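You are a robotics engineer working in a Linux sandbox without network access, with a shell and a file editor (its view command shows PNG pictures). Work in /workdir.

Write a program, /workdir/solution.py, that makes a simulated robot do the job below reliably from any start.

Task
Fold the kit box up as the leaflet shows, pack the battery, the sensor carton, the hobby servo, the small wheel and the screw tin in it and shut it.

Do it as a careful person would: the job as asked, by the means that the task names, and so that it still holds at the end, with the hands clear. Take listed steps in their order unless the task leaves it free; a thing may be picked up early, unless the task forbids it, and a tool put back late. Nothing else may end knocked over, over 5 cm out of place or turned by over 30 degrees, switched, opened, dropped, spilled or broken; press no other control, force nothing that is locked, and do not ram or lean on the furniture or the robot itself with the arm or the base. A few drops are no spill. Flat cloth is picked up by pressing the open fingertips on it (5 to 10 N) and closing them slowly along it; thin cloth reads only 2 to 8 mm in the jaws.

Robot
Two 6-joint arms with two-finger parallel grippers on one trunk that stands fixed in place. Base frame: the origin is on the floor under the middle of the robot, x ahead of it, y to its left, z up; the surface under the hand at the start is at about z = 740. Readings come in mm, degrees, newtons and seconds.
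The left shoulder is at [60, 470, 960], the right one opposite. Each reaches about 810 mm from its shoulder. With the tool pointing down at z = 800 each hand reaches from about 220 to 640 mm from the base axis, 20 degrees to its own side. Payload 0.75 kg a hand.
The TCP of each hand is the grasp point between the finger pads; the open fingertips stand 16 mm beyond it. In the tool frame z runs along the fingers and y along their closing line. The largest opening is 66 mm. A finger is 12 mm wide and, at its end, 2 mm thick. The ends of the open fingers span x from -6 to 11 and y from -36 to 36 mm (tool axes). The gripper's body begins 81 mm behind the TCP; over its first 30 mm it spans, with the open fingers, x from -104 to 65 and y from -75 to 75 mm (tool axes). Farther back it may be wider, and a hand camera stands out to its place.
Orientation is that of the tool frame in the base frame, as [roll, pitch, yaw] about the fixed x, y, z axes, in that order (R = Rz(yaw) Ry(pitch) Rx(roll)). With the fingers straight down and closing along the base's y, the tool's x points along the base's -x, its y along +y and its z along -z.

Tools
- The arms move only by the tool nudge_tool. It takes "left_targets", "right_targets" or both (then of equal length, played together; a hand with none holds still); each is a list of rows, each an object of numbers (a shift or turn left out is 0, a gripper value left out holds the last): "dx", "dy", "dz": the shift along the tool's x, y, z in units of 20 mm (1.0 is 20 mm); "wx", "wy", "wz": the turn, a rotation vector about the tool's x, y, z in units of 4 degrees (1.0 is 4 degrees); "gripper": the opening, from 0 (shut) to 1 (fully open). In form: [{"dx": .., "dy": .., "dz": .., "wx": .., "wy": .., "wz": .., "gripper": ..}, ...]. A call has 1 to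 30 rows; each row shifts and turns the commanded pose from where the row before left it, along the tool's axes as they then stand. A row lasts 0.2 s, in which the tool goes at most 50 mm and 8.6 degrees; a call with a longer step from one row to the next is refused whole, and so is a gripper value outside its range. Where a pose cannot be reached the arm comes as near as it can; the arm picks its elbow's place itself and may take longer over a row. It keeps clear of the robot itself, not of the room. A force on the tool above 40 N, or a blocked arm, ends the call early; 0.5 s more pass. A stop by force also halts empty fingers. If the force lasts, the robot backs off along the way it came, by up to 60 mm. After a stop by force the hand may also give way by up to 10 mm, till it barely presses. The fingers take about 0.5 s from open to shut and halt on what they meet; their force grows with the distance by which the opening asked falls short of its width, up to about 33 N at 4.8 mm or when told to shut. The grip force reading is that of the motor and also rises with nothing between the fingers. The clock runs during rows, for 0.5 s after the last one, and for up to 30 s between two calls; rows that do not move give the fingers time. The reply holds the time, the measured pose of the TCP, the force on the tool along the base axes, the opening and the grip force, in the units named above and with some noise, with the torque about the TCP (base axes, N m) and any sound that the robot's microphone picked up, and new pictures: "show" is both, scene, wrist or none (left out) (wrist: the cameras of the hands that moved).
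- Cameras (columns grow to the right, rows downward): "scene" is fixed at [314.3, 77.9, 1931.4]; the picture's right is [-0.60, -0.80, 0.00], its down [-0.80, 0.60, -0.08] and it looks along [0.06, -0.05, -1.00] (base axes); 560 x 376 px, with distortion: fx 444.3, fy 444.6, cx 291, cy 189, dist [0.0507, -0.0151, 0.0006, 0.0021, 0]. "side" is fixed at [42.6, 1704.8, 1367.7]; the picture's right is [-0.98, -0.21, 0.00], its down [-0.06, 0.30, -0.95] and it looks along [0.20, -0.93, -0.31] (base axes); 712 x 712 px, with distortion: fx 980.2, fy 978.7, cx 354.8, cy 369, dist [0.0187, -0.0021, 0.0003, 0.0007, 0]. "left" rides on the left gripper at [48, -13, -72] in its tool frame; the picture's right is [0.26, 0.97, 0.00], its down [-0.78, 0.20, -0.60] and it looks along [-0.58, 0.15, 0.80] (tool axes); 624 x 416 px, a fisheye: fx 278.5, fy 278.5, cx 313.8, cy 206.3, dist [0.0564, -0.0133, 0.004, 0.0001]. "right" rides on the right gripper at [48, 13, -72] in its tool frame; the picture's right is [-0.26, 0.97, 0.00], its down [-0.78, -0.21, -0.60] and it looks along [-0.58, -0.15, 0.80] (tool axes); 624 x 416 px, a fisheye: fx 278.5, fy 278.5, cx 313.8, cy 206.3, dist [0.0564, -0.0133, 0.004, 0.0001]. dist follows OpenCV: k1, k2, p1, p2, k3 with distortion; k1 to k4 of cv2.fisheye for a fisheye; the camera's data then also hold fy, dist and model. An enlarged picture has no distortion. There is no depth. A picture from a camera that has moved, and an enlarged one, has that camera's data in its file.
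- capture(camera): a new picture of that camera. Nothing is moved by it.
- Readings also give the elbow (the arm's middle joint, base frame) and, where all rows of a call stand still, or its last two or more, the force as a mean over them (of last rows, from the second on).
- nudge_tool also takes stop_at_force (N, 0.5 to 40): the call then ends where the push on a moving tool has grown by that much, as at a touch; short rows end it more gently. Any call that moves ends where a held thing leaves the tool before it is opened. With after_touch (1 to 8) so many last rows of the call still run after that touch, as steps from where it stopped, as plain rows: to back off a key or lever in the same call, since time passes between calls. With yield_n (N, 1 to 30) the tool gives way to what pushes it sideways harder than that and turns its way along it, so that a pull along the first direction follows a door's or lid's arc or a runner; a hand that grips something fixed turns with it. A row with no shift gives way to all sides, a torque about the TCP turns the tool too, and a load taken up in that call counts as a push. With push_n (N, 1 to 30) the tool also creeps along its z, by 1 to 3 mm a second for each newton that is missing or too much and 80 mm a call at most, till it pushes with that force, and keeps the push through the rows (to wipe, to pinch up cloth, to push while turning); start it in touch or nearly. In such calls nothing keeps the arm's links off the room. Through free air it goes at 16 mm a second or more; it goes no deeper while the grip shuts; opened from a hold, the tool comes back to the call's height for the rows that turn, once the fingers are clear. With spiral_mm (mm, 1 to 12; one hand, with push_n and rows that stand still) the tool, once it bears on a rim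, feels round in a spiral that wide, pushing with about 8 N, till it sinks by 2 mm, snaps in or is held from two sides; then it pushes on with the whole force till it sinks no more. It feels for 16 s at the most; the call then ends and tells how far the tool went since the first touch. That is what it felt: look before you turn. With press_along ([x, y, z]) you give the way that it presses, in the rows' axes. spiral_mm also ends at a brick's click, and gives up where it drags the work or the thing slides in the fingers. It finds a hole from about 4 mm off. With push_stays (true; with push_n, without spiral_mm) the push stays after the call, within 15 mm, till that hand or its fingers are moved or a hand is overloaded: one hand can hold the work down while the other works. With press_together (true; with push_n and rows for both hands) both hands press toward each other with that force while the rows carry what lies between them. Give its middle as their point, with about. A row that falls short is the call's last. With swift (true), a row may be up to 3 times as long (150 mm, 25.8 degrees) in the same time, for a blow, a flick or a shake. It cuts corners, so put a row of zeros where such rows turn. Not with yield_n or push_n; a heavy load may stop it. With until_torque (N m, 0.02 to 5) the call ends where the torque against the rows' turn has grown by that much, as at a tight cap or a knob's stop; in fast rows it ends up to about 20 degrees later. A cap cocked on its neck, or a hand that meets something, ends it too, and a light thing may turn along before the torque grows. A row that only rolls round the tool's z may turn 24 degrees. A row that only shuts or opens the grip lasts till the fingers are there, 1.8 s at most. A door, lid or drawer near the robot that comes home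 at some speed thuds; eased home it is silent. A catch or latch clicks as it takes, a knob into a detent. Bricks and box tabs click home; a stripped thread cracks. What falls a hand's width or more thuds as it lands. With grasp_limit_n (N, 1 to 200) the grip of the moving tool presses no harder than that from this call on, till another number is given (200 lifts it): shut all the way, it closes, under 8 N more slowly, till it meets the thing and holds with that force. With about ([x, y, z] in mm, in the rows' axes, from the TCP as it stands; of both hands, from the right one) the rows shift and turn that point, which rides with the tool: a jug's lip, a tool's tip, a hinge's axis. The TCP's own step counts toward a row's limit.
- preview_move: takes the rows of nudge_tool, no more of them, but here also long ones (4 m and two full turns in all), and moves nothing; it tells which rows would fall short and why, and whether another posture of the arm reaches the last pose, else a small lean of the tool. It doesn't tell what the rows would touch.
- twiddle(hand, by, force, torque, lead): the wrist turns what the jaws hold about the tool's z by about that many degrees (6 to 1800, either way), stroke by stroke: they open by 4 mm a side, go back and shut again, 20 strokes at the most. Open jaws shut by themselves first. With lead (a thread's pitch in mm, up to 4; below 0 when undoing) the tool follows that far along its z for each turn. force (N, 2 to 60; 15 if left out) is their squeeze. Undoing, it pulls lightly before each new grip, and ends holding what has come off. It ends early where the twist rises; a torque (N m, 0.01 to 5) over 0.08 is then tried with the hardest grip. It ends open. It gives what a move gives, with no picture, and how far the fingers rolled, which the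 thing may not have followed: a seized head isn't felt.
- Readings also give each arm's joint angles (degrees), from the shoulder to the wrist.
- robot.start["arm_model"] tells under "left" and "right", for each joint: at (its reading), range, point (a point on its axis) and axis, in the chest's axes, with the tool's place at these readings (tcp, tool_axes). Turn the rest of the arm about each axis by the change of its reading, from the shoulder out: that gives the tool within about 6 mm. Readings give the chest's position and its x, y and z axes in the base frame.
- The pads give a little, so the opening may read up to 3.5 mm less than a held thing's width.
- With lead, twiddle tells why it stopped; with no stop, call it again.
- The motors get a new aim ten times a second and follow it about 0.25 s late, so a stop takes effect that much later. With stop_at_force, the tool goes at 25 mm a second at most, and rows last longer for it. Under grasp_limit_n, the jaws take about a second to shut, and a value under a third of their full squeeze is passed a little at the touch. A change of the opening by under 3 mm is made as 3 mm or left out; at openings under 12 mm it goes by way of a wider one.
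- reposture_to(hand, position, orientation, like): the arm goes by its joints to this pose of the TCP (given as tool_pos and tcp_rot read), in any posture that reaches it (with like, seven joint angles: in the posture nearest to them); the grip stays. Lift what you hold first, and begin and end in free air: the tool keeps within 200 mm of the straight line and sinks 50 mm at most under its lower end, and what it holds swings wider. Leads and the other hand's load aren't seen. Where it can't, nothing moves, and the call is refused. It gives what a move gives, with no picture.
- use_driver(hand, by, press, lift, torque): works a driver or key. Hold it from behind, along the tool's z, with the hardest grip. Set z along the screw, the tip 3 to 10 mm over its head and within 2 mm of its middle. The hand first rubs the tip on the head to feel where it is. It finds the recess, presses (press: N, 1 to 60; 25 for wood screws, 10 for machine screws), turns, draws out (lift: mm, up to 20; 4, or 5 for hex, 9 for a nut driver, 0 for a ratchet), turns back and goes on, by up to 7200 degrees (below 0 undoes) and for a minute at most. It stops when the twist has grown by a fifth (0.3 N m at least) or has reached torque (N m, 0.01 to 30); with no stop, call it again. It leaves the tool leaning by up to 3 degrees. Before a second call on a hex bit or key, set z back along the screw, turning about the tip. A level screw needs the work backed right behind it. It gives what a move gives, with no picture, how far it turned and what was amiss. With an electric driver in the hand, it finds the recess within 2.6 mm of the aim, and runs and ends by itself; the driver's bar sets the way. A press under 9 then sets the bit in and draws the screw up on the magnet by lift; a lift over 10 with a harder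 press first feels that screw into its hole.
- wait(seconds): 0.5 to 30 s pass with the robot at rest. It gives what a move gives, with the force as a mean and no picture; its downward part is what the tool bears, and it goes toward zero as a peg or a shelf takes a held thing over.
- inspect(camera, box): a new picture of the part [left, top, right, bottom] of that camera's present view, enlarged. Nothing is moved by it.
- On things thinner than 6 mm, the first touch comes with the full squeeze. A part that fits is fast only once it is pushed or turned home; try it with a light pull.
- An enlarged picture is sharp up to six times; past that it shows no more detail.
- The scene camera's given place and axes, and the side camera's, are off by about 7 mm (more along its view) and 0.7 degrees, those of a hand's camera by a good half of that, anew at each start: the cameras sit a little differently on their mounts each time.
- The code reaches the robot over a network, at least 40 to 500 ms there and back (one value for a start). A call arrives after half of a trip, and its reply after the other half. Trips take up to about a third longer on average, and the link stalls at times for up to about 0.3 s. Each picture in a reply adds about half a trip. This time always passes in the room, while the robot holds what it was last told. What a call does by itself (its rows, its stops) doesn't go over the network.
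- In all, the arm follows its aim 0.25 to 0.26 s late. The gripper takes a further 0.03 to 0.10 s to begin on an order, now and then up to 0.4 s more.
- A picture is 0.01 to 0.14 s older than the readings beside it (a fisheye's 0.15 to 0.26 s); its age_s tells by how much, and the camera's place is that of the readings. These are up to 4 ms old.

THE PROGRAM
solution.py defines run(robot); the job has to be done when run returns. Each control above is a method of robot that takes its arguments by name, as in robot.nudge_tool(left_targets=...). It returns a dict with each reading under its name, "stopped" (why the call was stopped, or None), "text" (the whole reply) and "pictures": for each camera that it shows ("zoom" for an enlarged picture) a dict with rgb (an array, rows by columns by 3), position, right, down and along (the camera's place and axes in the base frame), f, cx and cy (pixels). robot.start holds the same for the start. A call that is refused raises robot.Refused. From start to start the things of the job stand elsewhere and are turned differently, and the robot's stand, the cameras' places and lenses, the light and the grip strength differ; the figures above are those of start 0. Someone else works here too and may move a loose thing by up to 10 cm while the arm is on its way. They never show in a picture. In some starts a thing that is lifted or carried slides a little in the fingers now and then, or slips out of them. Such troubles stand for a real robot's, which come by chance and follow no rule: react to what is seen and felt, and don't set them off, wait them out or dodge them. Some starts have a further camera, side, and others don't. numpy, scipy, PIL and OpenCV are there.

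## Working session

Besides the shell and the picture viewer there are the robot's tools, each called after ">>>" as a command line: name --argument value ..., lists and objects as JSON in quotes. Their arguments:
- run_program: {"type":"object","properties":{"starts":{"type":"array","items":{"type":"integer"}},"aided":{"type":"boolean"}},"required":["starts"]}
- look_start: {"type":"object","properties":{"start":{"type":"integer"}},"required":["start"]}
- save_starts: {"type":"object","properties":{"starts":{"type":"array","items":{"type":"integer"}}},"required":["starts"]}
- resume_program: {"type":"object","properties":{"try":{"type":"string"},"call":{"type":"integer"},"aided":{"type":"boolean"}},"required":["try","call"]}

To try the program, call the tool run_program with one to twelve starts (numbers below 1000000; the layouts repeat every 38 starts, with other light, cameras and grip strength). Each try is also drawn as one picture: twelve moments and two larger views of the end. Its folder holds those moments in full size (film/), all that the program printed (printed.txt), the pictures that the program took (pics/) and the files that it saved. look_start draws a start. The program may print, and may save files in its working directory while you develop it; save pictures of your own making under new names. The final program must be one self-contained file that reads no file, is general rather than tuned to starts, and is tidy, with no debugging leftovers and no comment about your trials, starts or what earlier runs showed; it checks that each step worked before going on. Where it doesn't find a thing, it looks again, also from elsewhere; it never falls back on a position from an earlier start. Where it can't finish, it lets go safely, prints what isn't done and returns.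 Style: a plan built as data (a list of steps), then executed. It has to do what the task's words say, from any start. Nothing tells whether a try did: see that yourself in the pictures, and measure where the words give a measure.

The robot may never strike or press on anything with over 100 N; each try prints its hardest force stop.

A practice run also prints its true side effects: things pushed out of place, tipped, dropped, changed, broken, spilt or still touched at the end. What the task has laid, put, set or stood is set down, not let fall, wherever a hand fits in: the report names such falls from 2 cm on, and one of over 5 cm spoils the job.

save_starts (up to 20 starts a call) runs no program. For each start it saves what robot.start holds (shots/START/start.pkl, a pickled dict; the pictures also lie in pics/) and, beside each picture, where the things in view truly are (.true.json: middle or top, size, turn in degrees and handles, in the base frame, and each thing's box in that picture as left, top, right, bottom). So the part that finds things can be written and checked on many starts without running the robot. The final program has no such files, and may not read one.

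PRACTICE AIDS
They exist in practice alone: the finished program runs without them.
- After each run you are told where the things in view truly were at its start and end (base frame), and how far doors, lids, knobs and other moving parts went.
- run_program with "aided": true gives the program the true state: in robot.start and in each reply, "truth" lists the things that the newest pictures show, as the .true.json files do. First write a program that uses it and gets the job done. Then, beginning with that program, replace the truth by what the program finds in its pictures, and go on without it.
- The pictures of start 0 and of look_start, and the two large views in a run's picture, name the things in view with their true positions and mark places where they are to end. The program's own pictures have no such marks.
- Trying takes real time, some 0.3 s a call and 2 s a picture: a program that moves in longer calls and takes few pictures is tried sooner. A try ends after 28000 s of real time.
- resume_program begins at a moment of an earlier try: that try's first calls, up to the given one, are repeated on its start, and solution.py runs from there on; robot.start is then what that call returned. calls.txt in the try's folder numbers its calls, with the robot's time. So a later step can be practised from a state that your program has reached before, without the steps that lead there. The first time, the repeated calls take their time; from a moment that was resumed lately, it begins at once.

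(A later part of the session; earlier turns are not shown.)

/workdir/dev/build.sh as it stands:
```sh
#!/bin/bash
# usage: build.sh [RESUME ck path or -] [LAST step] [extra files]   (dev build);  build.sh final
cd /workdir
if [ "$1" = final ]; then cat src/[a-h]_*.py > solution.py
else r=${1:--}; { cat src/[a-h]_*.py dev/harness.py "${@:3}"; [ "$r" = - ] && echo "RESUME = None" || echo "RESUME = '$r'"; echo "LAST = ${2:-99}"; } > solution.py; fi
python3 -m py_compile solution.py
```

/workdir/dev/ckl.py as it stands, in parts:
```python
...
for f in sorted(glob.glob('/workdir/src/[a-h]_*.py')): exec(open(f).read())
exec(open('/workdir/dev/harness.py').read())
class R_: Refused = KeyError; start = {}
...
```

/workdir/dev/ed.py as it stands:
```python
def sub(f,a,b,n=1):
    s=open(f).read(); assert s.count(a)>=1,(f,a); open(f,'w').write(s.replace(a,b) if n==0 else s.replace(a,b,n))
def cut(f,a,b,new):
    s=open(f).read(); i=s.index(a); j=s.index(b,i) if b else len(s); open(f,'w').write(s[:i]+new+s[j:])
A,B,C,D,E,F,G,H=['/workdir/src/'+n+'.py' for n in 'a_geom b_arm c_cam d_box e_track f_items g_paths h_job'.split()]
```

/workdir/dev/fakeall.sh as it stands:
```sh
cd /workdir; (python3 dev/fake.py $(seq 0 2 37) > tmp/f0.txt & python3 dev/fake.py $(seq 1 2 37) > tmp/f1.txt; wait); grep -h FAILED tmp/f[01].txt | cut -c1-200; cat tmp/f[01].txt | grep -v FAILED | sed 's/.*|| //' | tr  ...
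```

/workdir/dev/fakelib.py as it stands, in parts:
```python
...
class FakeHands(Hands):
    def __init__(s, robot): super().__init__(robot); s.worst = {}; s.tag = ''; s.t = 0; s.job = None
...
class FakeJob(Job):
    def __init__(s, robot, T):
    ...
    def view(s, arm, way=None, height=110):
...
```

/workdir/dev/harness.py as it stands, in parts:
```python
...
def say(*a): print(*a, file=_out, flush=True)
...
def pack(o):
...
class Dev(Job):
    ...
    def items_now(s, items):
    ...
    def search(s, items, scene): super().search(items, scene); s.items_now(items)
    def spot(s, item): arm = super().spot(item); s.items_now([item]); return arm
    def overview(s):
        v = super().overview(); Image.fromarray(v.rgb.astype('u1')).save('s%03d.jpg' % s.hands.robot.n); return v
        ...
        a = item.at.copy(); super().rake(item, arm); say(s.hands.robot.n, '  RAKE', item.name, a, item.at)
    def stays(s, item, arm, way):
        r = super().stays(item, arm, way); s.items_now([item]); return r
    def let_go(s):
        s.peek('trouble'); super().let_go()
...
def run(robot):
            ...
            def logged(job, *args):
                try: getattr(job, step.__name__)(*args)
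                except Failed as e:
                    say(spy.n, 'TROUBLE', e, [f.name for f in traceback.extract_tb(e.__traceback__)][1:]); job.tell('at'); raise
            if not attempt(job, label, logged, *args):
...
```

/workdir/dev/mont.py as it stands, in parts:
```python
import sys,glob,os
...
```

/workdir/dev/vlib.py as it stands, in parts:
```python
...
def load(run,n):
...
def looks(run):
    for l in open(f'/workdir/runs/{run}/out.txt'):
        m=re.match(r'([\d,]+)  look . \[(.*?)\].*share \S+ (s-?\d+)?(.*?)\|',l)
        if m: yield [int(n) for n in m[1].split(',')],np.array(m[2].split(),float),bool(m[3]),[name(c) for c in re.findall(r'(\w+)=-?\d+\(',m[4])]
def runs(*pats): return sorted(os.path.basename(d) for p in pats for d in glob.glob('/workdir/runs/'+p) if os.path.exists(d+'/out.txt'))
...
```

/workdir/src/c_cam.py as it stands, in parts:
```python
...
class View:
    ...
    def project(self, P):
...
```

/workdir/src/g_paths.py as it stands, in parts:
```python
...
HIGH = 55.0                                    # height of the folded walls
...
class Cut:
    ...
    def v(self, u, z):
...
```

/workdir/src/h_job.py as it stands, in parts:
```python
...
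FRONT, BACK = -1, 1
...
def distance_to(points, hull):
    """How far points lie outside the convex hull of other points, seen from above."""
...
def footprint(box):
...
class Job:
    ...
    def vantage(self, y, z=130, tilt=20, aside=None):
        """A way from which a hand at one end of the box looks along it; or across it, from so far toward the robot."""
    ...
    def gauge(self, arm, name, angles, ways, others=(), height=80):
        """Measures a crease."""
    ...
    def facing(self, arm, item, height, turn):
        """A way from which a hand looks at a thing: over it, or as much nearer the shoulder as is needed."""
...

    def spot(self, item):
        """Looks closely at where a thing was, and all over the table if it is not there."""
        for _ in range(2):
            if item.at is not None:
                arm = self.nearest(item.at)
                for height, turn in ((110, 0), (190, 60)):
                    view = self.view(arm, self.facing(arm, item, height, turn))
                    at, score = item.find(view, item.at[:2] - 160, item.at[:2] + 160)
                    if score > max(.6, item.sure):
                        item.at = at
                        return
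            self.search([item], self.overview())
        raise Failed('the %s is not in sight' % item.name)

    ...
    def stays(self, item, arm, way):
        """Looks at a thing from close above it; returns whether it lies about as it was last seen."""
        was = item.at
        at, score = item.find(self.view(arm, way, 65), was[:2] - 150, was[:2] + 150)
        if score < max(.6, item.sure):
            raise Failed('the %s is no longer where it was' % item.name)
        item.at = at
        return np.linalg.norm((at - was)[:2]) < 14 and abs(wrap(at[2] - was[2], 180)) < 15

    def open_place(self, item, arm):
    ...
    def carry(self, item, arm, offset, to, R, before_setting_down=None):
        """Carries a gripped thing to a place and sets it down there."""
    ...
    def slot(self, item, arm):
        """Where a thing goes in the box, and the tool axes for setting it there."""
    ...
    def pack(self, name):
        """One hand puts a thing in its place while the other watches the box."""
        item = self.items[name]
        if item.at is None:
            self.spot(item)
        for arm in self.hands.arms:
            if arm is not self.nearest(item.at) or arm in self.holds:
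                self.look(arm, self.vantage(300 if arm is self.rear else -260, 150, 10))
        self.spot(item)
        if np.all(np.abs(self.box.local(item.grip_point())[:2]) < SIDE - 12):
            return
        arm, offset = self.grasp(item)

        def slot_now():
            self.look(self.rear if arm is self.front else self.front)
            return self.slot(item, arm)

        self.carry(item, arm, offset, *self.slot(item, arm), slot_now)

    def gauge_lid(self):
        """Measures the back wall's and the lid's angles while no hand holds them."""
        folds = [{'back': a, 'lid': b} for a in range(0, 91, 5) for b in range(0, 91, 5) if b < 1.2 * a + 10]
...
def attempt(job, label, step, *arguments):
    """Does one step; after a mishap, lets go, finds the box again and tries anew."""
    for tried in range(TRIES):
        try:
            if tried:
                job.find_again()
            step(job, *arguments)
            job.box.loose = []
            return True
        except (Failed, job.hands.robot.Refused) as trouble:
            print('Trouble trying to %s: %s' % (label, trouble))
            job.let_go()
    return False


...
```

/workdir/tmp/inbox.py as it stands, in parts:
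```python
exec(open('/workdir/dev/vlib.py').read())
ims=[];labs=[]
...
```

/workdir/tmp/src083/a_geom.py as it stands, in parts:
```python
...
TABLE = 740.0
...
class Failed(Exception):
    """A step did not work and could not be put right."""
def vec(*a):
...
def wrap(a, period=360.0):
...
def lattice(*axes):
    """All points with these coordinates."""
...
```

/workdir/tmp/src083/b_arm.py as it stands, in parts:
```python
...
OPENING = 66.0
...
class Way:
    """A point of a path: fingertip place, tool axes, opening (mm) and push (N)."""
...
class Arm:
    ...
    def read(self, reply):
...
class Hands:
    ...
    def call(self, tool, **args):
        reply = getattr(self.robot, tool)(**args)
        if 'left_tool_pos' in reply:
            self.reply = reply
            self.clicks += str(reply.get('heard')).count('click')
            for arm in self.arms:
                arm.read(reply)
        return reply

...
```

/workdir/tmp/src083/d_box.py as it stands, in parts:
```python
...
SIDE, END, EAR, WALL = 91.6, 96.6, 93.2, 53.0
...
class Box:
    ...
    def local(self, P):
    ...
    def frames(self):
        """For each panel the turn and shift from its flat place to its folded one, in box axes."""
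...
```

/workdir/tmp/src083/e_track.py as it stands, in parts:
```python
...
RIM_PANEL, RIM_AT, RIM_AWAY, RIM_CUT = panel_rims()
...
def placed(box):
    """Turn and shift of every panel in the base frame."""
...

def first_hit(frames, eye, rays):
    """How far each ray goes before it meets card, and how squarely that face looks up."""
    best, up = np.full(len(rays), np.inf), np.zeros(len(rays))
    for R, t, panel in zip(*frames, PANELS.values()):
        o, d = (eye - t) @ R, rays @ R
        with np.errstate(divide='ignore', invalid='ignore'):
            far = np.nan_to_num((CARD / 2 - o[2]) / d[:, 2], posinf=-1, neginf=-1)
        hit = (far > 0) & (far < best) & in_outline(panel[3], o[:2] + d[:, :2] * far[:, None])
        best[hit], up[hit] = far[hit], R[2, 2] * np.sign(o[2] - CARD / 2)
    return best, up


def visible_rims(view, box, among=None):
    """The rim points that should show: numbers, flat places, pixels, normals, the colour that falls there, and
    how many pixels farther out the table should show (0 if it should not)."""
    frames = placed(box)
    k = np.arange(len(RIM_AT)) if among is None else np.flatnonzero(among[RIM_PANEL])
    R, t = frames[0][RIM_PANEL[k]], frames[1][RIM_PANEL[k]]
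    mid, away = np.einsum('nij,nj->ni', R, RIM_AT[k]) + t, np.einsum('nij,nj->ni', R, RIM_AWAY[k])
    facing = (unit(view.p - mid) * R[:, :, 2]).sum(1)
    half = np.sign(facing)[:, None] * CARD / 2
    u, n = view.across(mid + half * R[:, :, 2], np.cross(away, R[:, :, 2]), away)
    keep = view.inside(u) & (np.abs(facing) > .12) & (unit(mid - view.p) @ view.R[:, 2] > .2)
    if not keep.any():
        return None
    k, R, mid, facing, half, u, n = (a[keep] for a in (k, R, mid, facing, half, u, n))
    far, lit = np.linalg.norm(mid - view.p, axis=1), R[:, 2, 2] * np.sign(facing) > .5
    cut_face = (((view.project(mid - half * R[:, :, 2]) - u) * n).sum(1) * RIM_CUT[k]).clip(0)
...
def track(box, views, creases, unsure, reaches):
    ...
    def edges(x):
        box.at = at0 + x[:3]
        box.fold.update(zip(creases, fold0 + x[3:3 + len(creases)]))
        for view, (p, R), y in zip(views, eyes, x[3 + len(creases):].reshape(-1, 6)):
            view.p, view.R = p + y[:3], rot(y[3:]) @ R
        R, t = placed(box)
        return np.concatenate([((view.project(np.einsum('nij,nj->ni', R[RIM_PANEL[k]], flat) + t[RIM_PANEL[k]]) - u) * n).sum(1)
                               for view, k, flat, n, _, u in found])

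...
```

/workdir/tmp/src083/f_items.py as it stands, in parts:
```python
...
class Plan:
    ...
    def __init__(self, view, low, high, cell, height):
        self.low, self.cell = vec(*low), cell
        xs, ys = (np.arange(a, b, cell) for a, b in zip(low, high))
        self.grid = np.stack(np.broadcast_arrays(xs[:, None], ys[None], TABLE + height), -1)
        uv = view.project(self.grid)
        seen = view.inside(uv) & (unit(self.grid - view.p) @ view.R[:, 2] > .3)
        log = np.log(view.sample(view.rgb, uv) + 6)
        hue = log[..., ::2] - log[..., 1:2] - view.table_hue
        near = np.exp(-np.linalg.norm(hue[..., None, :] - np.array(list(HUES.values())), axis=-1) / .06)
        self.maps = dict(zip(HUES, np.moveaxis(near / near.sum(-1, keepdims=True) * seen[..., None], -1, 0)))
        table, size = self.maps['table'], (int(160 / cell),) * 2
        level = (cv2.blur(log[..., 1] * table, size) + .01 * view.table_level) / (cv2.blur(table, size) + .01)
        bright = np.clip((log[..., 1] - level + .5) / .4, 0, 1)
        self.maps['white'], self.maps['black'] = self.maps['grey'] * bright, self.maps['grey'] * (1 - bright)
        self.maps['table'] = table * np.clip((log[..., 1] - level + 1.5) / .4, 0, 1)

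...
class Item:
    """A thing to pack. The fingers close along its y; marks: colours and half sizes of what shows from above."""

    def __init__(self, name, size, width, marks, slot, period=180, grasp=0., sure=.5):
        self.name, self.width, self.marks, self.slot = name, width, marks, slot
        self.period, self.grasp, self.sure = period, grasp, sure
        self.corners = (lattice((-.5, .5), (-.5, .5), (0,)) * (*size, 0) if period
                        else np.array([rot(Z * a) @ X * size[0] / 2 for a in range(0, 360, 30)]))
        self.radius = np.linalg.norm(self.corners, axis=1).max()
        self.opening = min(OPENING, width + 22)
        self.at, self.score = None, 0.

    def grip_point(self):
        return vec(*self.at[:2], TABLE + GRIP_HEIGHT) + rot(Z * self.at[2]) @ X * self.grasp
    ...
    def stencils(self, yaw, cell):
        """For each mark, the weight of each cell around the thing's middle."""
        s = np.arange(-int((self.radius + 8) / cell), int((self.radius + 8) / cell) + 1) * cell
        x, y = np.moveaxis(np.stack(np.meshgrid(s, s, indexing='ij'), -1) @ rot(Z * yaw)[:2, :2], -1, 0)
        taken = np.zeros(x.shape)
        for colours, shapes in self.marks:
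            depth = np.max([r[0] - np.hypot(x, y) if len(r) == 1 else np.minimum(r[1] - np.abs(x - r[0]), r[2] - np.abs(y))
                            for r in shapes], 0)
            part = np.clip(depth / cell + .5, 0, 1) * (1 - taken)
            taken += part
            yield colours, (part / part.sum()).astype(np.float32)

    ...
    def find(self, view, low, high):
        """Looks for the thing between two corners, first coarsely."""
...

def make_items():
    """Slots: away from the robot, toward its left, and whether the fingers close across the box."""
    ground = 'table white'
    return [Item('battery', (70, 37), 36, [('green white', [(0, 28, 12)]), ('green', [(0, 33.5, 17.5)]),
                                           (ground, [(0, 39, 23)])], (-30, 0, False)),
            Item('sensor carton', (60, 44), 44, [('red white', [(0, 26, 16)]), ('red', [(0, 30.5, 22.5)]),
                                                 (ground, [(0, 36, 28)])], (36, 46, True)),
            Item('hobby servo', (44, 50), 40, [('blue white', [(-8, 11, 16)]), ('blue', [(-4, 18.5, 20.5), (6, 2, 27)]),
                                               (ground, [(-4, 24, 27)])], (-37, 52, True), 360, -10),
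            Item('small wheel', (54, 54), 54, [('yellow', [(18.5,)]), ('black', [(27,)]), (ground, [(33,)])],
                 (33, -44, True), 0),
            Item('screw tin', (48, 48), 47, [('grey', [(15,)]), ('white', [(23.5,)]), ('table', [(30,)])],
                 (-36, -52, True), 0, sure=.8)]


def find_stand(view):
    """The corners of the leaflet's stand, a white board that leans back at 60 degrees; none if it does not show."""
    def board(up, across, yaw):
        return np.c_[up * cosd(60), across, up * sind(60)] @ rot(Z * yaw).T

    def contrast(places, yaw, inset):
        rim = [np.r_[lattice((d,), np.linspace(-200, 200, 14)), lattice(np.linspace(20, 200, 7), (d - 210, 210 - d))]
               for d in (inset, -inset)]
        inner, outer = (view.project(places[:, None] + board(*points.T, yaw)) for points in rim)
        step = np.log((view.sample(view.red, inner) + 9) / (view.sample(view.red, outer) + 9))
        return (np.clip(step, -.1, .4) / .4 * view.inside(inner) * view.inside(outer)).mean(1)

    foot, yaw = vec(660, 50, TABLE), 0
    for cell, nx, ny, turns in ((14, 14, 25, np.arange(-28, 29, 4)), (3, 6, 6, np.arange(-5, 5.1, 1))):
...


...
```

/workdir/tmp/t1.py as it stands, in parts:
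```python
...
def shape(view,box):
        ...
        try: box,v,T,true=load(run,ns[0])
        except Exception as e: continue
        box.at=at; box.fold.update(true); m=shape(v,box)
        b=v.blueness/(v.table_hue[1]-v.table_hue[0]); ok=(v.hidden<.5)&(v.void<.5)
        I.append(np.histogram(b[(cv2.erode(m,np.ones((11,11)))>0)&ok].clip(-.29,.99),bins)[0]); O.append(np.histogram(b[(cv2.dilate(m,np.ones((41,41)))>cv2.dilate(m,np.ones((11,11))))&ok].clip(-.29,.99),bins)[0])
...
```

View /workdir/tmp/a.png

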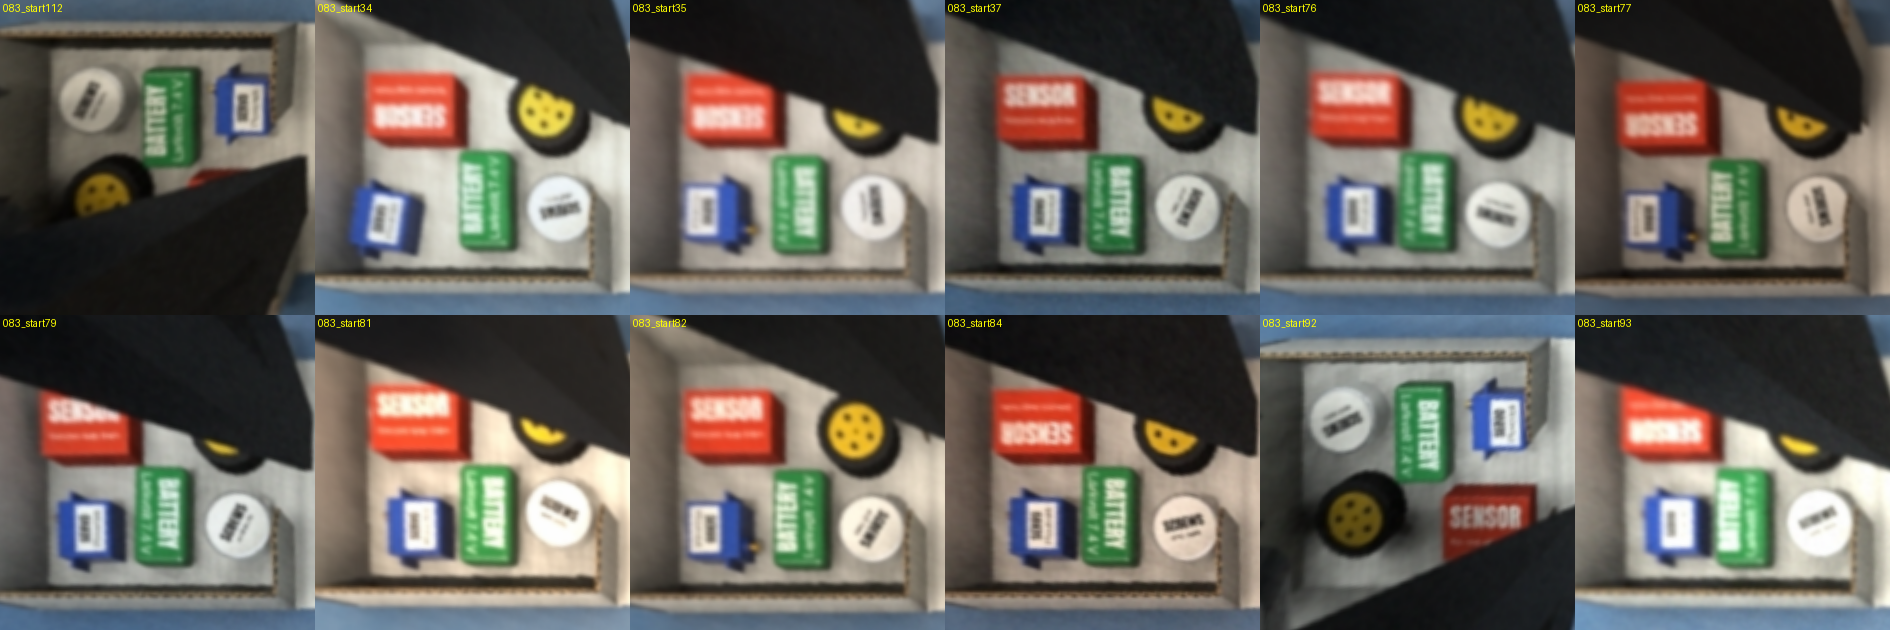

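```bash
cd /workdir && python3 - <<'E'
exec(open('/workdir/dev/ed.py').read())
sub(F,'''        self.maps['table'] = table *''','''        ink = np.clip((cv2.blur(log[..., 1], (int(24 / cell),) * 2) - log[..., 1]) / .2, 0, 1)
        self.maps['ink'], self.maps['paper'] = self.maps['grey'] * ink, self.maps['grey'] * (1 - ink)
        self.maps['table'] = table *''')
E
cat > tmp/inbox2.py <<'E'
exec(open('/workdir/dev/vlib.py').read())
cands=[Item('t',(48,48),47,m,None) for m in (
 [('ink',[(0,12,3.5)]),('paper',[(18,3,4),(-18,3,4)]),('paper',[(20,)])],
 [('ink',[(0,12,3.5)]),('paper',[(18,3,4)]),('paper',[(-18,3,4)]),('paper',[(20,)])],
 [('ink',[(0,12,3.5)]),('paper',[(18,3,4)]),('paper',[(-18,3,4)]),('paper',[(20,)]),('grey',[(24,)])],
 )]
R=[]
for run in runs('083_*','080_*'):
    t=open(f'/workdir/runs/{run}/out.txt').read()
    if '== 20' not in t: continue
    L=[l for l in t.split('== 20')[1].split('\n') if 'back=' in l and 'look' in l][0]
    n=int(L.split(',')[0]); box,v,T,true=load(run,n); p=np.array(T['screw tin']['centre'][:2])
    out=[]
    for it in cands:
        at,s=it.find(v,box.at[:2]-90,box.at[:2]+90); out+=[s,np.linalg.norm(at[:2]-p)]
        w=v.rgb.copy(); u=v.project(np.r_[p,760]); c=tuple(map(int,u)); m=np.zeros(w.shape[:2],'u1'); cv2.circle(m,c,17,1,-1); v.rgb=np.where(m[...,None],np.percentile(w[m>0],70,0),w).astype('f4')
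        out.append(it.find(v,box.at[:2]-90,box.at[:2]+90)[1]); v.rgb=w
    R.append(out); print(run,n,' '.join('%.2f'%o for o in out))
E
python3 tmp/inbox2.py
```

```text
080_start11 282 0.96 3.47 0.85 0.97 3.47 0.85 0.98 3.47 0.87
080_start17 237 0.96 9.48 0.85 0.97 9.48 0.84 0.98 9.48 0.89
080_start19 233 0.96 6.35 0.85 0.97 7.76 0.85 0.97 7.76 0.86
080_start21 228 0.95 7.59 0.80 0.96 8.01 0.83 0.97 8.01 0.86
080_start22 224 0.95 8.70 0.78 0.96 8.70 0.82 0.97 8.70 0.89
080_start23 282 0.97 7.12 0.85 0.97 7.12 0.87 0.98 7.12 0.84
080_start24 236 0.96 4.01 0.82 0.97 4.01 0.85 0.98 4.01 0.89
080_start26 265 0.96 6.89 0.80 0.97 6.89 0.84 0.97 6.89 0.84
080_start28 252 0.97 4.59 0.80 0.97 4.59 0.84 0.98 4.59 0.84
080_start30 239 0.97 9.91 0.80 0.98 9.91 0.83 0.98 9.91 0.84
080_start31 255 0.96 10.00 0.80 0.97 10.00 0.83 0.97 10.00 0.85
080_start33 247 0.97 6.66 0.82 0.97 6.66 0.85 0.98 6.66 0.88
083_start112 228 0.97 7.55 0.82 0.98 7.55 0.83 0.98 7.55 0.85
083_start34 227 0.97 4.33 0.80 0.97 3.53 0.84 0.98 3.53 0.86
083_start35 252 0.97 5.94 0.78 0.97 5.94 0.85 0.98 5.94 0.83
083_start37 278 0.97 1.62 0.83 0.98 1.62 0.86 0.98 1.62 0.84
083_start76 231 0.97 2.45 0.83 0.98 2.45 0.84 0.98 2.45 0.85
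083_start77 279 0.96 3.32 0.82 0.97 3.32 0.85 0.97 3.32 0.87
083_start79 246 0.97 2.22 0.83 0.97 2.22 0.87 0.98 2.22 0.89
083_start81 217 0.93 6.12 0.84 0.93 6.12 0.87 0.94 6.12 0.85
083_start82 280 0.97 7.68 0.84 0.98 7.68 0.87 0.98 7.68 0.89
083_start84 231 0.96 6.86 0.78 0.97 6.86 0.81 0.98 6.86 0.84
083_start92 271 0.97 4.73 0.83 0.98 4.73 0.87 0.98 4.73 0.89
083_start93 237 0.95 9.52 0.84 0.96 9.52 0.87 0.97 9.52 0.86
```

```bash
cd /workdir && python3 - <<'E'
exec(open('/workdir/dev/ed.py').read())
sub(F,'''        ink = np.clip((cv2.blur(log[..., 1], (int(24 / cell),) * 2) - log[..., 1]) / .2, 0, 1)
''','''        wide, close = (cv2.blur(log[..., 1], (1 + 2 * int(r / cell),) * 2) for r in (12, 2))
        ink = np.clip((wide - close) / .2, 0, 1)
''')
E
cat > tmp/inbox3.py <<'E'
exec(open('/workdir/dev/vlib.py').read())
it=Item('t',(48,48),47,[('ink',[(0,12,3.5)]),('paper',[(18,3,4),(-18,3,4)]),('paper',[(20,)])],None)
for run in runs('083_*','080_*'):
    t=open(f'/workdir/runs/{run}/out.txt').read(); out=[]
    for n in re.findall(r'(\d+) +item screw tin',t.split('== 19')[-1].split('== 20')[0])[-2:]:
        if not os.path.exists(f'/workdir/runs/{run}/v{int(n):03d}.pkl'): continue
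        box,v,T,true=load(run,int(n)); p=np.array(T['screw tin']['centre'][:2]); at,s=it.find(v,p-85,p+85); out.append('%.2f/%.0f'%(s,np.linalg.norm(at[:2]-p)))
    print(run,*out,end='; ')
E
python3 tmp/inbox3.py; echo; python3 tmp/inbox2.py | cut -d' ' -f3,5 | tr '\n' ';'
```

```text
080_start11 0.97/8 0.96/6; 080_start17 0.97/6 0.97/6; 080_start19 0.97/5 0.97/5; 080_start21 0.97/4 0.97/3; 080_start22 0.97/7 0.97/7; 080_start23 0.97/7 0.97/7; 080_start24 0.97/7 0.97/7; 080_start26 0.97/4 0.94/5; 080_start28 0.97/6 0.97/7; 080_start30 0.97/7 0.97/7; 080_start31 0.97/7 0.97/8; 080_start33 0.97/5 0.97/5; 083_start112 0.97/1 0.97/0; 083_start34 0.97/4 0.97/4; 083_start35 0.96/3 0.96/3; 083_start37 0.98/4 0.97/5; 083_start76 0.97/8 0.96/6; 083_start77 0.97/9 0.97/9; 083_start79 0.97/1 0.97/2; 083_start81 0.97/3 0.97/2; 083_start82 0.98/13 0.97/13; 083_start84 0.97/1 0.97/2; 083_start92 0.97/1 0.97/0; 083_start93 0.97/6 0.97/6; 
0.97 0.85;0.97 0.86;0.96 0.82;0.96 0.81;0.96 0.78;0.97 0.85;0.97 0.82;0.96 0.80;0.97 0.80;0.97 0.80;0.97 0.83;0.97 0.82;0.97 0.82;0.97 0.81;0.97 0.78;0.97 0.83;0.97 0.81;0.96 0.82;0.97 0.83;0.93 0.84;0.97 0.85;0.97 0.79;0.97 0.85;0.95 0.82;
```

```bash
cd /workdir && python3 - <<'E'
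exec(open('/workdir/dev/ed.py').read())
sub(F,'''        self.at, self.score = None, 0.
''','''        self.at, self.score = None, 0.
        self.on_card = self                    # how it looks inside the box
''')
cut(F,'def make_items():','def find_stand','''def make_items():
    """Slots: away from the robot, toward its left, and whether the fingers close across the box."""
    ground = 'table white'
    battery = Item('battery', (70, 37), 36, (-30, 0, False),
                   [('green white', [(0, 28, 12)]), ('green', [(0, 33.5, 17.5)]), (ground, [(0, 39, 23)])])
    carton = Item('sensor carton', (60, 44), 44, (36, 46, True),
                  [('red white', [(0, 26, 16)]), ('red', [(0, 30.5, 22.5)]), (ground, [(0, 36, 28)])])
    servo = Item('hobby servo', (44, 50), 40, (-37, 52, True),
                 [('blue white', [(-8, 11, 16)]), ('blue', [(-4, 18.5, 20.5), (6, 2, 27)]), (ground, [(-4, 24, 27)])],
                 period=360, grasp=-10)
    wheel = Item('small wheel', (54, 54), 54, (33, -44, True),
                 [('yellow', [(18.5,)]), ('black', [(27,)]), (ground, [(33,)])], period=0)
    tin = Item('screw tin', (48, 48), 47, (-36, -52, True),
               [('grey', [(15,)]), ('white', [(23.5,)]), ('table', [(30,)])], period=0, sure=.8)
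    tin.on_card = Item('lettering', (48, 48), 47, None,
                       [('ink', [(0, 12, 3.5)]), ('paper', [(18, 3, 4), (-18, 3, 4)]), ('paper', [(20,)])], sure=.89)
    return [battery, carton, servo, wheel, tin]


''')
sub(F,"def __init__(self, name, size, width, marks, slot, period","def __init__(self, name, size, width, slot, marks, period")
sub(H,'''    def spot(self, item):
''','''    def in_box(self, item, margin=-12):
        return bool(np.all(np.abs(self.box.local(item.grip_point())[:2]) < SIDE + margin))

    def sighted(self, item, view):
        """Looks in a picture for a thing, around where it was; if that was over the box, also inside that."""
        for look, middle, reach in [(item, item.at, 160)] + [(item.on_card, self.box.at, 85)] * self.in_box(item, 40):
            at, score = look.find(view, middle[:2] - reach, middle[:2] + reach)
            if score > max(.6, look.sure):
                item.at = at
                return True
        return False

    def spot(self, item):
''')
sub(H,'''                    view = self.view(arm, self.facing(arm, item, height, turn))
                    at, score = item.find(view, item.at[:2] - 160, item.at[:2] + 160)
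                    if score > max(.6, item.sure):
                        item.at = at
                        return
''','''                    if self.sighted(item, self.view(arm, self.facing(arm, item, height, turn))):
                        return
''')
sub(H,'''        at, score = item.find(self.view(arm, way, 65), was[:2] - 150, was[:2] + 150)
        if score < max(.6, item.sure):
            raise Failed('the %s is no longer where it was' % item.name)
        item.at = at
        return np.linalg.norm((at - was)[:2]) < 14 and abs(wrap(at[2] - was[2], 180)) < 15
''','''        if not self.sighted(item, self.view(arm, way, 65)):
            raise Failed('the %s is no longer where it was' % item.name)
        return np.linalg.norm((item.at - was)[:2]) < 14 and abs(wrap(item.at[2] - was[2], 180)) < 15
''')
sub(H,'''        if np.all(np.abs(self.box.local(item.grip_point())[:2]) < SIDE - 12):
            return
''','''        if self.in_box(item):
            return
''')
sub(H,'''        self.carry(item, arm, offset, *self.slot(item, arm), slot_now)
''','''        self.carry(item, arm, offset, *self.slot(item, arm), slot_now)
        if not (self.sighted(item, self.view(arm, Way(*arm.goal), 95)) and self.in_box(item)):
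            raise Failed('the %s does not show in the box' % name)
''')
sub(B,'''        reply = getattr(self.robot, tool)(**args)
''','''        try:
            reply = getattr(self.robot, tool)(**args)
        except self.robot.Refused as refusal:
            raise Failed('the robot refused: %s' % refusal) from refusal
''')
sub(H,"except (Failed, job.hands.robot.Refused) as trouble:","except Exception as trouble:")
E
awk 'length>120{print FILENAME":"FNR": "$0}' src/*.py
```

```text
src/b_arm.py:14: FINGER = np.vstack([lattice(np.linspace(-5 - .35 * h, 5 + .3 * h, 2 + h // 14), np.linspace(0, 3 + .42 * h, 2 + h // 30), (-h,))
src/c_cam.py:110:             rings = [[(x, side * (self.width / 2 + y), -h) for x in (-7 - .35 * h, 7 + .3 * h) for y in (-1, 4 + .42 * h)]
src/e_track.py:152:         return np.concatenate([((view.project(np.einsum('nij,nj->ni', R[RIM_PANEL[k]], flat) + t[RIM_PANEL[k]]) - u) * n).sum(1)
src/e_track.py:165:     length = np.concatenate([np.linalg.norm(np.diff(r[2], axis=0, prepend=0), axis=1) for _, r in rims if r]).clip(0, 5) / 5
src/f_items.py:67:             depth = np.max([r[0] - np.hypot(x, y) if len(r) == 1 else np.minimum(r[1] - np.abs(x - r[0]), r[2] - np.abs(y))
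src/g_paths.py:131:     return [at(18, 72, grip=OPENING), at(18, 38, step=12), at(-2, 38, 3, step=4, dwell=4), at(10, 38, step=4), at(12, 75)]
src/g_paths.py:224:     """The lid's angle at which, seen from the eye (y, z), the flap's edge lies at a height over the front wall's foot."""
src/g_paths.py:268:     up += [at(back, lid, r, 0, polar(1.5, back + lid + 90), step=12) for back, lid in ((86, 16), (90, 26), (90, 40), (90, 55))]
src/g_paths.py:277:     down = [at(90, lid, r, OPENING, polar(3.8, 180 + lid) - (1, 0), step=4) for lid, r in ((45, 52), (57, 56), (65, 57))]
src/h_job.py:311:                 options.append((space - (aside + abs(tilt) + abs(swing) / 4 + abs(turn) / 8) / 20, space, aside * inward, R))
src/h_job.py:376:             path[:, 2] = TABLE + np.interp(distance_to(path, footprint(self.box)) - item.radius, (25, 90), (HIGH + 23, 36))
src/h_job.py:455:                 paths[arm] = [arm.eased(Way(a, b.R @ box.R.T @ R, push=force * (.45 * along - Z))) for a, b in zip(P, sweep)]
src/h_job.py:528:             angle = self.gauge(arm, name, np.arange(-72, 116, 5.), [self.vantage(end * 150)], [('side', s)] * (end == FRONT))
src/h_job.py:590:         """Rolls the inner wall over the ears, clamps it and works it up and down until its tabs click into the floor."""
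```

```bash
cd /workdir && python3 - <<'E'
exec(open('/workdir/dev/ed.py').read())
sub(B,'''FINGER = np.vstack([lattice(np.linspace(-5 - .35 * h, 5 + .3 * h, 2 + h // 14), np.linspace(0, 3 + .42 * h, 2 + h // 30), (-h,))
                    for h in (0, 15, 32, 50)])''','''FINGER = np.vstack([lattice(np.linspace(-5 - .35 * h, 5 + .3 * h, 2 + h // 14),
                            np.linspace(0, 3 + .42 * h, 2 + h // 30), (-h,)) for h in (0, 15, 32, 50)])''')
sub(C,'''            rings = [[(x, side * (self.width / 2 + y), -h) for x in (-7 - .35 * h, 7 + .3 * h) for y in (-1, 4 + .42 * h)]
                     for h in (-2, 15, 30, 42, 52, 60, 68)]''','''            rings = [lattice((-7 - .35 * h, 7 + .3 * h), side * (self.width / 2 + vec(-1, 4 + .42 * h)), (-h,))
                     for h in (-2, 15, 30, 42, 52, 60, 68)]''')
sub(E,'''def first_hit(''','''def rim_points(frames, k, flat):
    """Where the rim points with these numbers and flat places now are."""
    R, t = frames
    return np.einsum('nij,nj->ni', R[RIM_PANEL[k]], flat) + t[RIM_PANEL[k]]


def first_hit(''')
sub(E,'''    R, t = frames[0][RIM_PANEL[k]], frames[1][RIM_PANEL[k]]
    mid, away = np.einsum('nij,nj->ni', R, RIM_AT[k]) + t, np.einsum('nij,nj->ni', R, RIM_AWAY[k])
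''','''    R = frames[0][RIM_PANEL[k]]
    mid, away = rim_points(frames, k, RIM_AT[k]), np.einsum('nij,nj->ni', R, RIM_AWAY[k])
''')
sub(E,'''        R, t = placed(box)
        return np.concatenate([((view.project(np.einsum('nij,nj->ni', R[RIM_PANEL[k]], flat) + t[RIM_PANEL[k]]) - u) * n).sum(1)
''','''        frames = placed(box)
        return np.concatenate([((view.project(rim_points(frames, k, flat)) - u) * n).sum(1)
''')
sub(E,'''    length = np.concatenate([np.linalg.norm(np.diff(r[2], axis=0, prepend=0), axis=1) for _, r in rims if r]).clip(0, 5) / 5
''','''    steps = np.vstack([np.diff(r[2], axis=0, prepend=0) for _, r in rims if r])
    length = np.linalg.norm(steps, axis=1).clip(0, 5) / 5
''')
sub(F,'''        for colours, shapes in self.marks:
            depth = np.max([r[0] - np.hypot(x, y) if len(r) == 1 else np.minimum(r[1] - np.abs(x - r[0]), r[2] - np.abs(y))
                            for r in shapes], 0)
''','''        for colours, shapes in self.marks:
            depth = np.max([r[0] - np.hypot(x, y) if len(r) == 1 else np.minimum(r[1] - abs(x - r[0]), r[2] - abs(y))
                            for r in shapes], 0)
''')
sub(F,'''    """A thing to pack. The fingers close along its y; marks: colours and half sizes of what shows from above."""
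''','''    """A thing to pack. The fingers close along its y.

    marks: what shows from above, as colours with discs (radius) or oblongs (x of the middle, half sizes)."""
''')
sub(G,'''    return [at(18, 72, grip=OPENING), at(18, 38, step=12), at(-2, 38, 3, step=4, dwell=4), at(10, 38, step=4), at(12, 75)]''',
'''    return [at(18, 72, grip=OPENING), at(18, 38, step=12), at(-2, 38, 3, step=4, dwell=4), at(10, 38, step=4),
            at(12, 75)]''')
sub(G,"The lid's angle at which, seen from the eye (y, z), the flap's edge lies at a height over the front wall's foot.","The lid's angle at which the eye (y, z) sees the flap's edge at a height over the front wall's foot.")
sub(G,'''step=12) for back, lid in ((86, 16), (90, 26), (90, 40), (90, 55))]''','''step=12)
           for back, lid in ((86, 16), (90, 26), (90, 40), (90, 55))]''')
sub(G,'''step=4) for lid, r in ((45, 52), (57, 56), (65, 57))]''','''step=4)
            for lid, r in ((45, 52), (57, 56), (65, 57))]''')
sub(H,'''                options.append((space - (aside + abs(tilt) + abs(swing) / 4 + abs(turn) / 8) / 20, space, aside * inward, R))
''','''                awkward = aside + abs(tilt) + abs(swing) / 4 + abs(turn) / 8
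                options.append((space - awkward / 20, space, aside * inward, R))
''')
sub(H,'''            path[:, 2] = TABLE + np.interp(distance_to(path, footprint(self.box)) - item.radius, (25, 90), (HIGH + 23, 36))
''','''            off_box = distance_to(path, footprint(self.box)) - item.radius
            path[:, 2] = TABLE + np.interp(off_box, (25, 90), (HIGH + 23, 36))
''')
sub(H,'''push=force * (.45 * along - Z))) for a, b in zip(P, sweep)]''','''push=force * (.45 * along - Z)))
                              for a, b in zip(P, sweep)]''')
sub(H,'''            angle = self.gauge(arm, name, np.arange(-72, 116, 5.), [self.vantage(end * 150)], [('side', s)] * (end == FRONT))
''','''            angle = self.gauge(arm, name, np.arange(-72, 116, 5.), [self.vantage(end * 150)],
                               [('side', s)] if end == FRONT else ())
''')
sub(H,"Rolls the inner wall over the ears, clamps it and works it up and down until its tabs click into the floor.","Rolls the inner wall over the ears, clamps it and works it down until its tabs click into the floor.")
sub('/workdir/dev/harness.py','''                except Failed as e:
                    say(spy.n, 'TROUBLE', e,''','''                except Exception as e:
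                    if not isinstance(e, Failed): say('CRASH', traceback.format_exc())
                    say(spy.n, 'TROUBLE', e,''')
sub('/workdir/dev/harness.py','''    def stays(s, item, arm, way):
        r = super().stays(item, arm, way); s.items_now([item]); return r
''','''    def sighted(s, item, view):
        r = super().sighted(item, view); sc = [look.find(view, item.at[:2] - 40, item.at[:2] + 40)[1] for look in {item, item.on_card}]
        T = s.hands.robot.truth; say(s.hands.robot.n, ' sight', item.name, r, item.at, ' '.join('%.2f' % x for x in sorted(sc)), 'in' * s.in_box(item), T[item.name]['centre'] if item.name in T else ''); return r
''')
sub('/workdir/dev/harness.py','''    def spot(s, item): arm = super().spot(item); s.items_now([item]); return arm
''','')
E
awk 'length>120{print FILENAME":"FNR": "$0}' src/*.py; cat dev/fakelib.py | sed -n 20,100p; cat dev/fake.py | head -50
```

```text
        if q is None or not arm.allowed(q): raise Failed('swing')
        arm.q = q; arm.goal = p, R; arm.push = np.zeros(3); s.t += 3
    def play(s, tracks, **k):
        n = max(map(len, tracks.values())); s.t += n * .2 + .9 * np.ceil(n / 30)
        for i in range(n):
            for arm, tr in tracks.items():
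                arm.q, arm.grip, arm.push = tr[min(i, len(tr) - 1)]; arm.width = arm.grip
                if arm.grip == 0 and s.job.gripped.get(arm): arm.width = s.job.gripped[arm]
                elif arm.grip and i == n - 1: s.job.gripped.pop(arm, None)
                s.note(arm.name + ' q5', arm.q[4], 12); s.note(arm.name + ' q3', arm.q[2], 18); s.note('body', s.body(arm), 3); s.note('room', room(arm.furniture[1:], *arm.pose(), arm.grip), 10)
            if i % 2 and i < n - 1: continue
            (fa, pa, Ra), (fb, pb, Rb) = links(s.left, s.left.q), links(s.right, s.right.q)
            if np.linalg.norm(pa - pb) < 450:
                A = hand_points(s.left, pa, Ra, s.left.width); B = hand_points(s.right, pb, Rb, s.right.width)
                s.note('gap', min(hand_gap(s.left, pa, Ra, s.left.width, B), hand_gap(s.right, pb, Rb, s.right.width, A), hand_gap(s.left, pa, Ra, 0, fb, False) - 25, hand_gap(s.right, pb, Rb, 0, fa, False) - 25), 15)
            for arm in tracks:
                p, R = arm.pose()
                if p[2] < TABLE + 26:
                    for it in s.job.items.values():
                        if it.name not in s.tag and 'room' not in s.tag and 'pack' not in s.tag and 'shut' not in s.tag: s.note('item ' + it.name, min(np.linalg.norm((p + e * R[:, 1] * arm.width / 2 - it.at)[:2]) for e in (1, -1)) - it.radius, 10)
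class FakeJob(Job):
    def __init__(s, robot, T):
        super().__init__(robot); s.hands = FakeHands(robot); s.hands.job = s; s.T = T; s.gripped = {}; s.log = []
    def view(s, arm, way=None, height=110):
        if way is not None: s.move(arm, arm.eased(Way(way.p, way.R, OPENING, dwell=1)), height)
    def look(s, arm, *ways, creases=(), folds=None, height=110):
        for way in ways: s.view(arm, way, height)
        if 'back' in creases:
            s.lids = getattr(s, 'lids', 0) + 1; s.box.fold.update(zip(('back', 'lid'), [(0, 0), (9, 3), (50, 28), (90, 90)][s.lids - 1]))
    def gauge_gap(s):
        s.look(s.front, s.vantage(-130, 130, 27, 100), height=80); s.view(s.front, s.vantage(-190, 50, 30), 80)
        return 104 if s.box.fold['lid'] < 80 else 55, vec(-268, 106)
    def survey(s):
        b = s.T['kit box']; s.box.at = vec(*b['centre'][:2], b['yaw'])
        s.near = 1 if cosd(s.box.at[2]) < 0 else -1; s.front, s.rear = s.hands.arms[::s.near]
        v = View(s.hands.robot.start['pictures']['scene']); pl = Plan(v, *TOP, 10., 0); s.stand = find_stand(v)
        t = pl.maps['table'] > .6; y = pl.maps['yellow'] > .6; e = np.flatnonzero(t[:55].sum(1) < 16).max() + 1
        if find_bin(y) is None: y[74:90, 118:130] = True
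        t[:e] = False; t[e:e + 42, 8:-12] = ~y[e:e + 42, 8:-12]; s.seen = {'table': t, 'yellow': y}; s.lay_out(); s.log.append('x %d %d edge %d' % (s.window[FAR][1] - 12, s.window[NEAR][1] - 12, e * 10 - 150))
        for n, it in s.items.items():
            t = s.T[n]; it.at = vec(*t['centre'][:2], t['yaw'] + 90 * (n == 'hobby servo')); it.find = lambda *a, it=it: (it.at.copy(), 1.)
        s.hands.move({arm: arm.route(Way(vec(300, arm.side * 380, 990), aim(-Z, -X), OPENING), 150) for arm in s.hands.arms})
    def free_places(s, item, arm, *k):
        p = super().free_places(item, arm, *k); s.log.append('%s %s->%s' % (item.name.split()[-1], item.at[:2].astype(int), p[0, :2].astype(int))); return p
    def rake(s, item, arm):
        s.log.append('RAKE'); super().rake(item, arm); s.log.append('%s' % item.at[:2].astype(int))
    def slide(s, y, which, focus):
        was = s.box.at.copy(); super().slide(y, which, focus); e = os.environ.get('E')
        if np.any(was != s.box.at):
            s.log.append('S')
            if e: d = vec(*eval(e)); p = s.box.point(0, focus, 0); s.box.at = s.box.at + d; s.box.at[0] += p[0] + d[0] - s.box.point(0, focus, 0)[0]
    def move(s, arm, ways, height=None, **k):
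        if k.get('grasp_limit_n') == 25: s.gripped[arm] = s.cur.width - 1
        if k.get('grasp_limit_n') == 200 and height == 130: s.gripped[arm] = 8
        if isinstance(ways, list) and any(abs(w.push[2] + 27) < .1 for w in ways) and 'inner' in s.hands.tag: s.hands.clicks += 2
        super().move(arm, ways, height, **k)
    def grasp(s, item): s.cur = item; return super().grasp(item)
class R_: Refused = KeyError
exec(open('/workdir/dev/fakelib.py').read())
for i in ([int(a) for a in sys.argv[1:]] or range(38)):
    r = R_(); r.start = pickle.load(open(f'/workdir/shots/{i}/start.pkl', 'rb')); job = FakeJob(r, util.truth(i)); times = []
    try:
        for label, step, *args in PLAN:
            job.hands.tag = label; t = job.hands.t; job.box.loose = []; getattr(job, step.__name__)(*args); times.append(int(job.hands.t - t))
    except Failed as e: print(i, 'FAILED', label, e, [l.lineno for l in traceback.extract_tb(e.__traceback__)])
    print(i, '%ds' % job.hands.t, '; '.join(job.log), '||', '; '.join('%s: %s %.0f' % (*k, v) for k, v in job.hands.worst.items()), flush=True)
    if len(sys.argv) == 2: print(times)
```

```bash
cd /workdir && export OMP_NUM_THREADS=1; bash dev/fakeall.sh; python3 dev/regress.py 083_start77:312 083_start77:41 | cut -c1-120; dev/build.sh - 99
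```

```text
     37 fold down the inner wall: gap 10
      1 fold down the inner wall: gap 11
     38 fold up the far side: gap 13
     38 fold up the far wing: gap 14
moves 68
083_start77 [312, 313] 0.73/1 s224 back=95(nan) lid=83(91) [-2.1 -2.7 -0.7] 0.5s
083_start77 [40, 41] 0.92/1 s138 Ls=95(95) Lfe=-42(-42) Lbe=-42(-42) [-1.6 -0.2 -0.9] 0.3s
```

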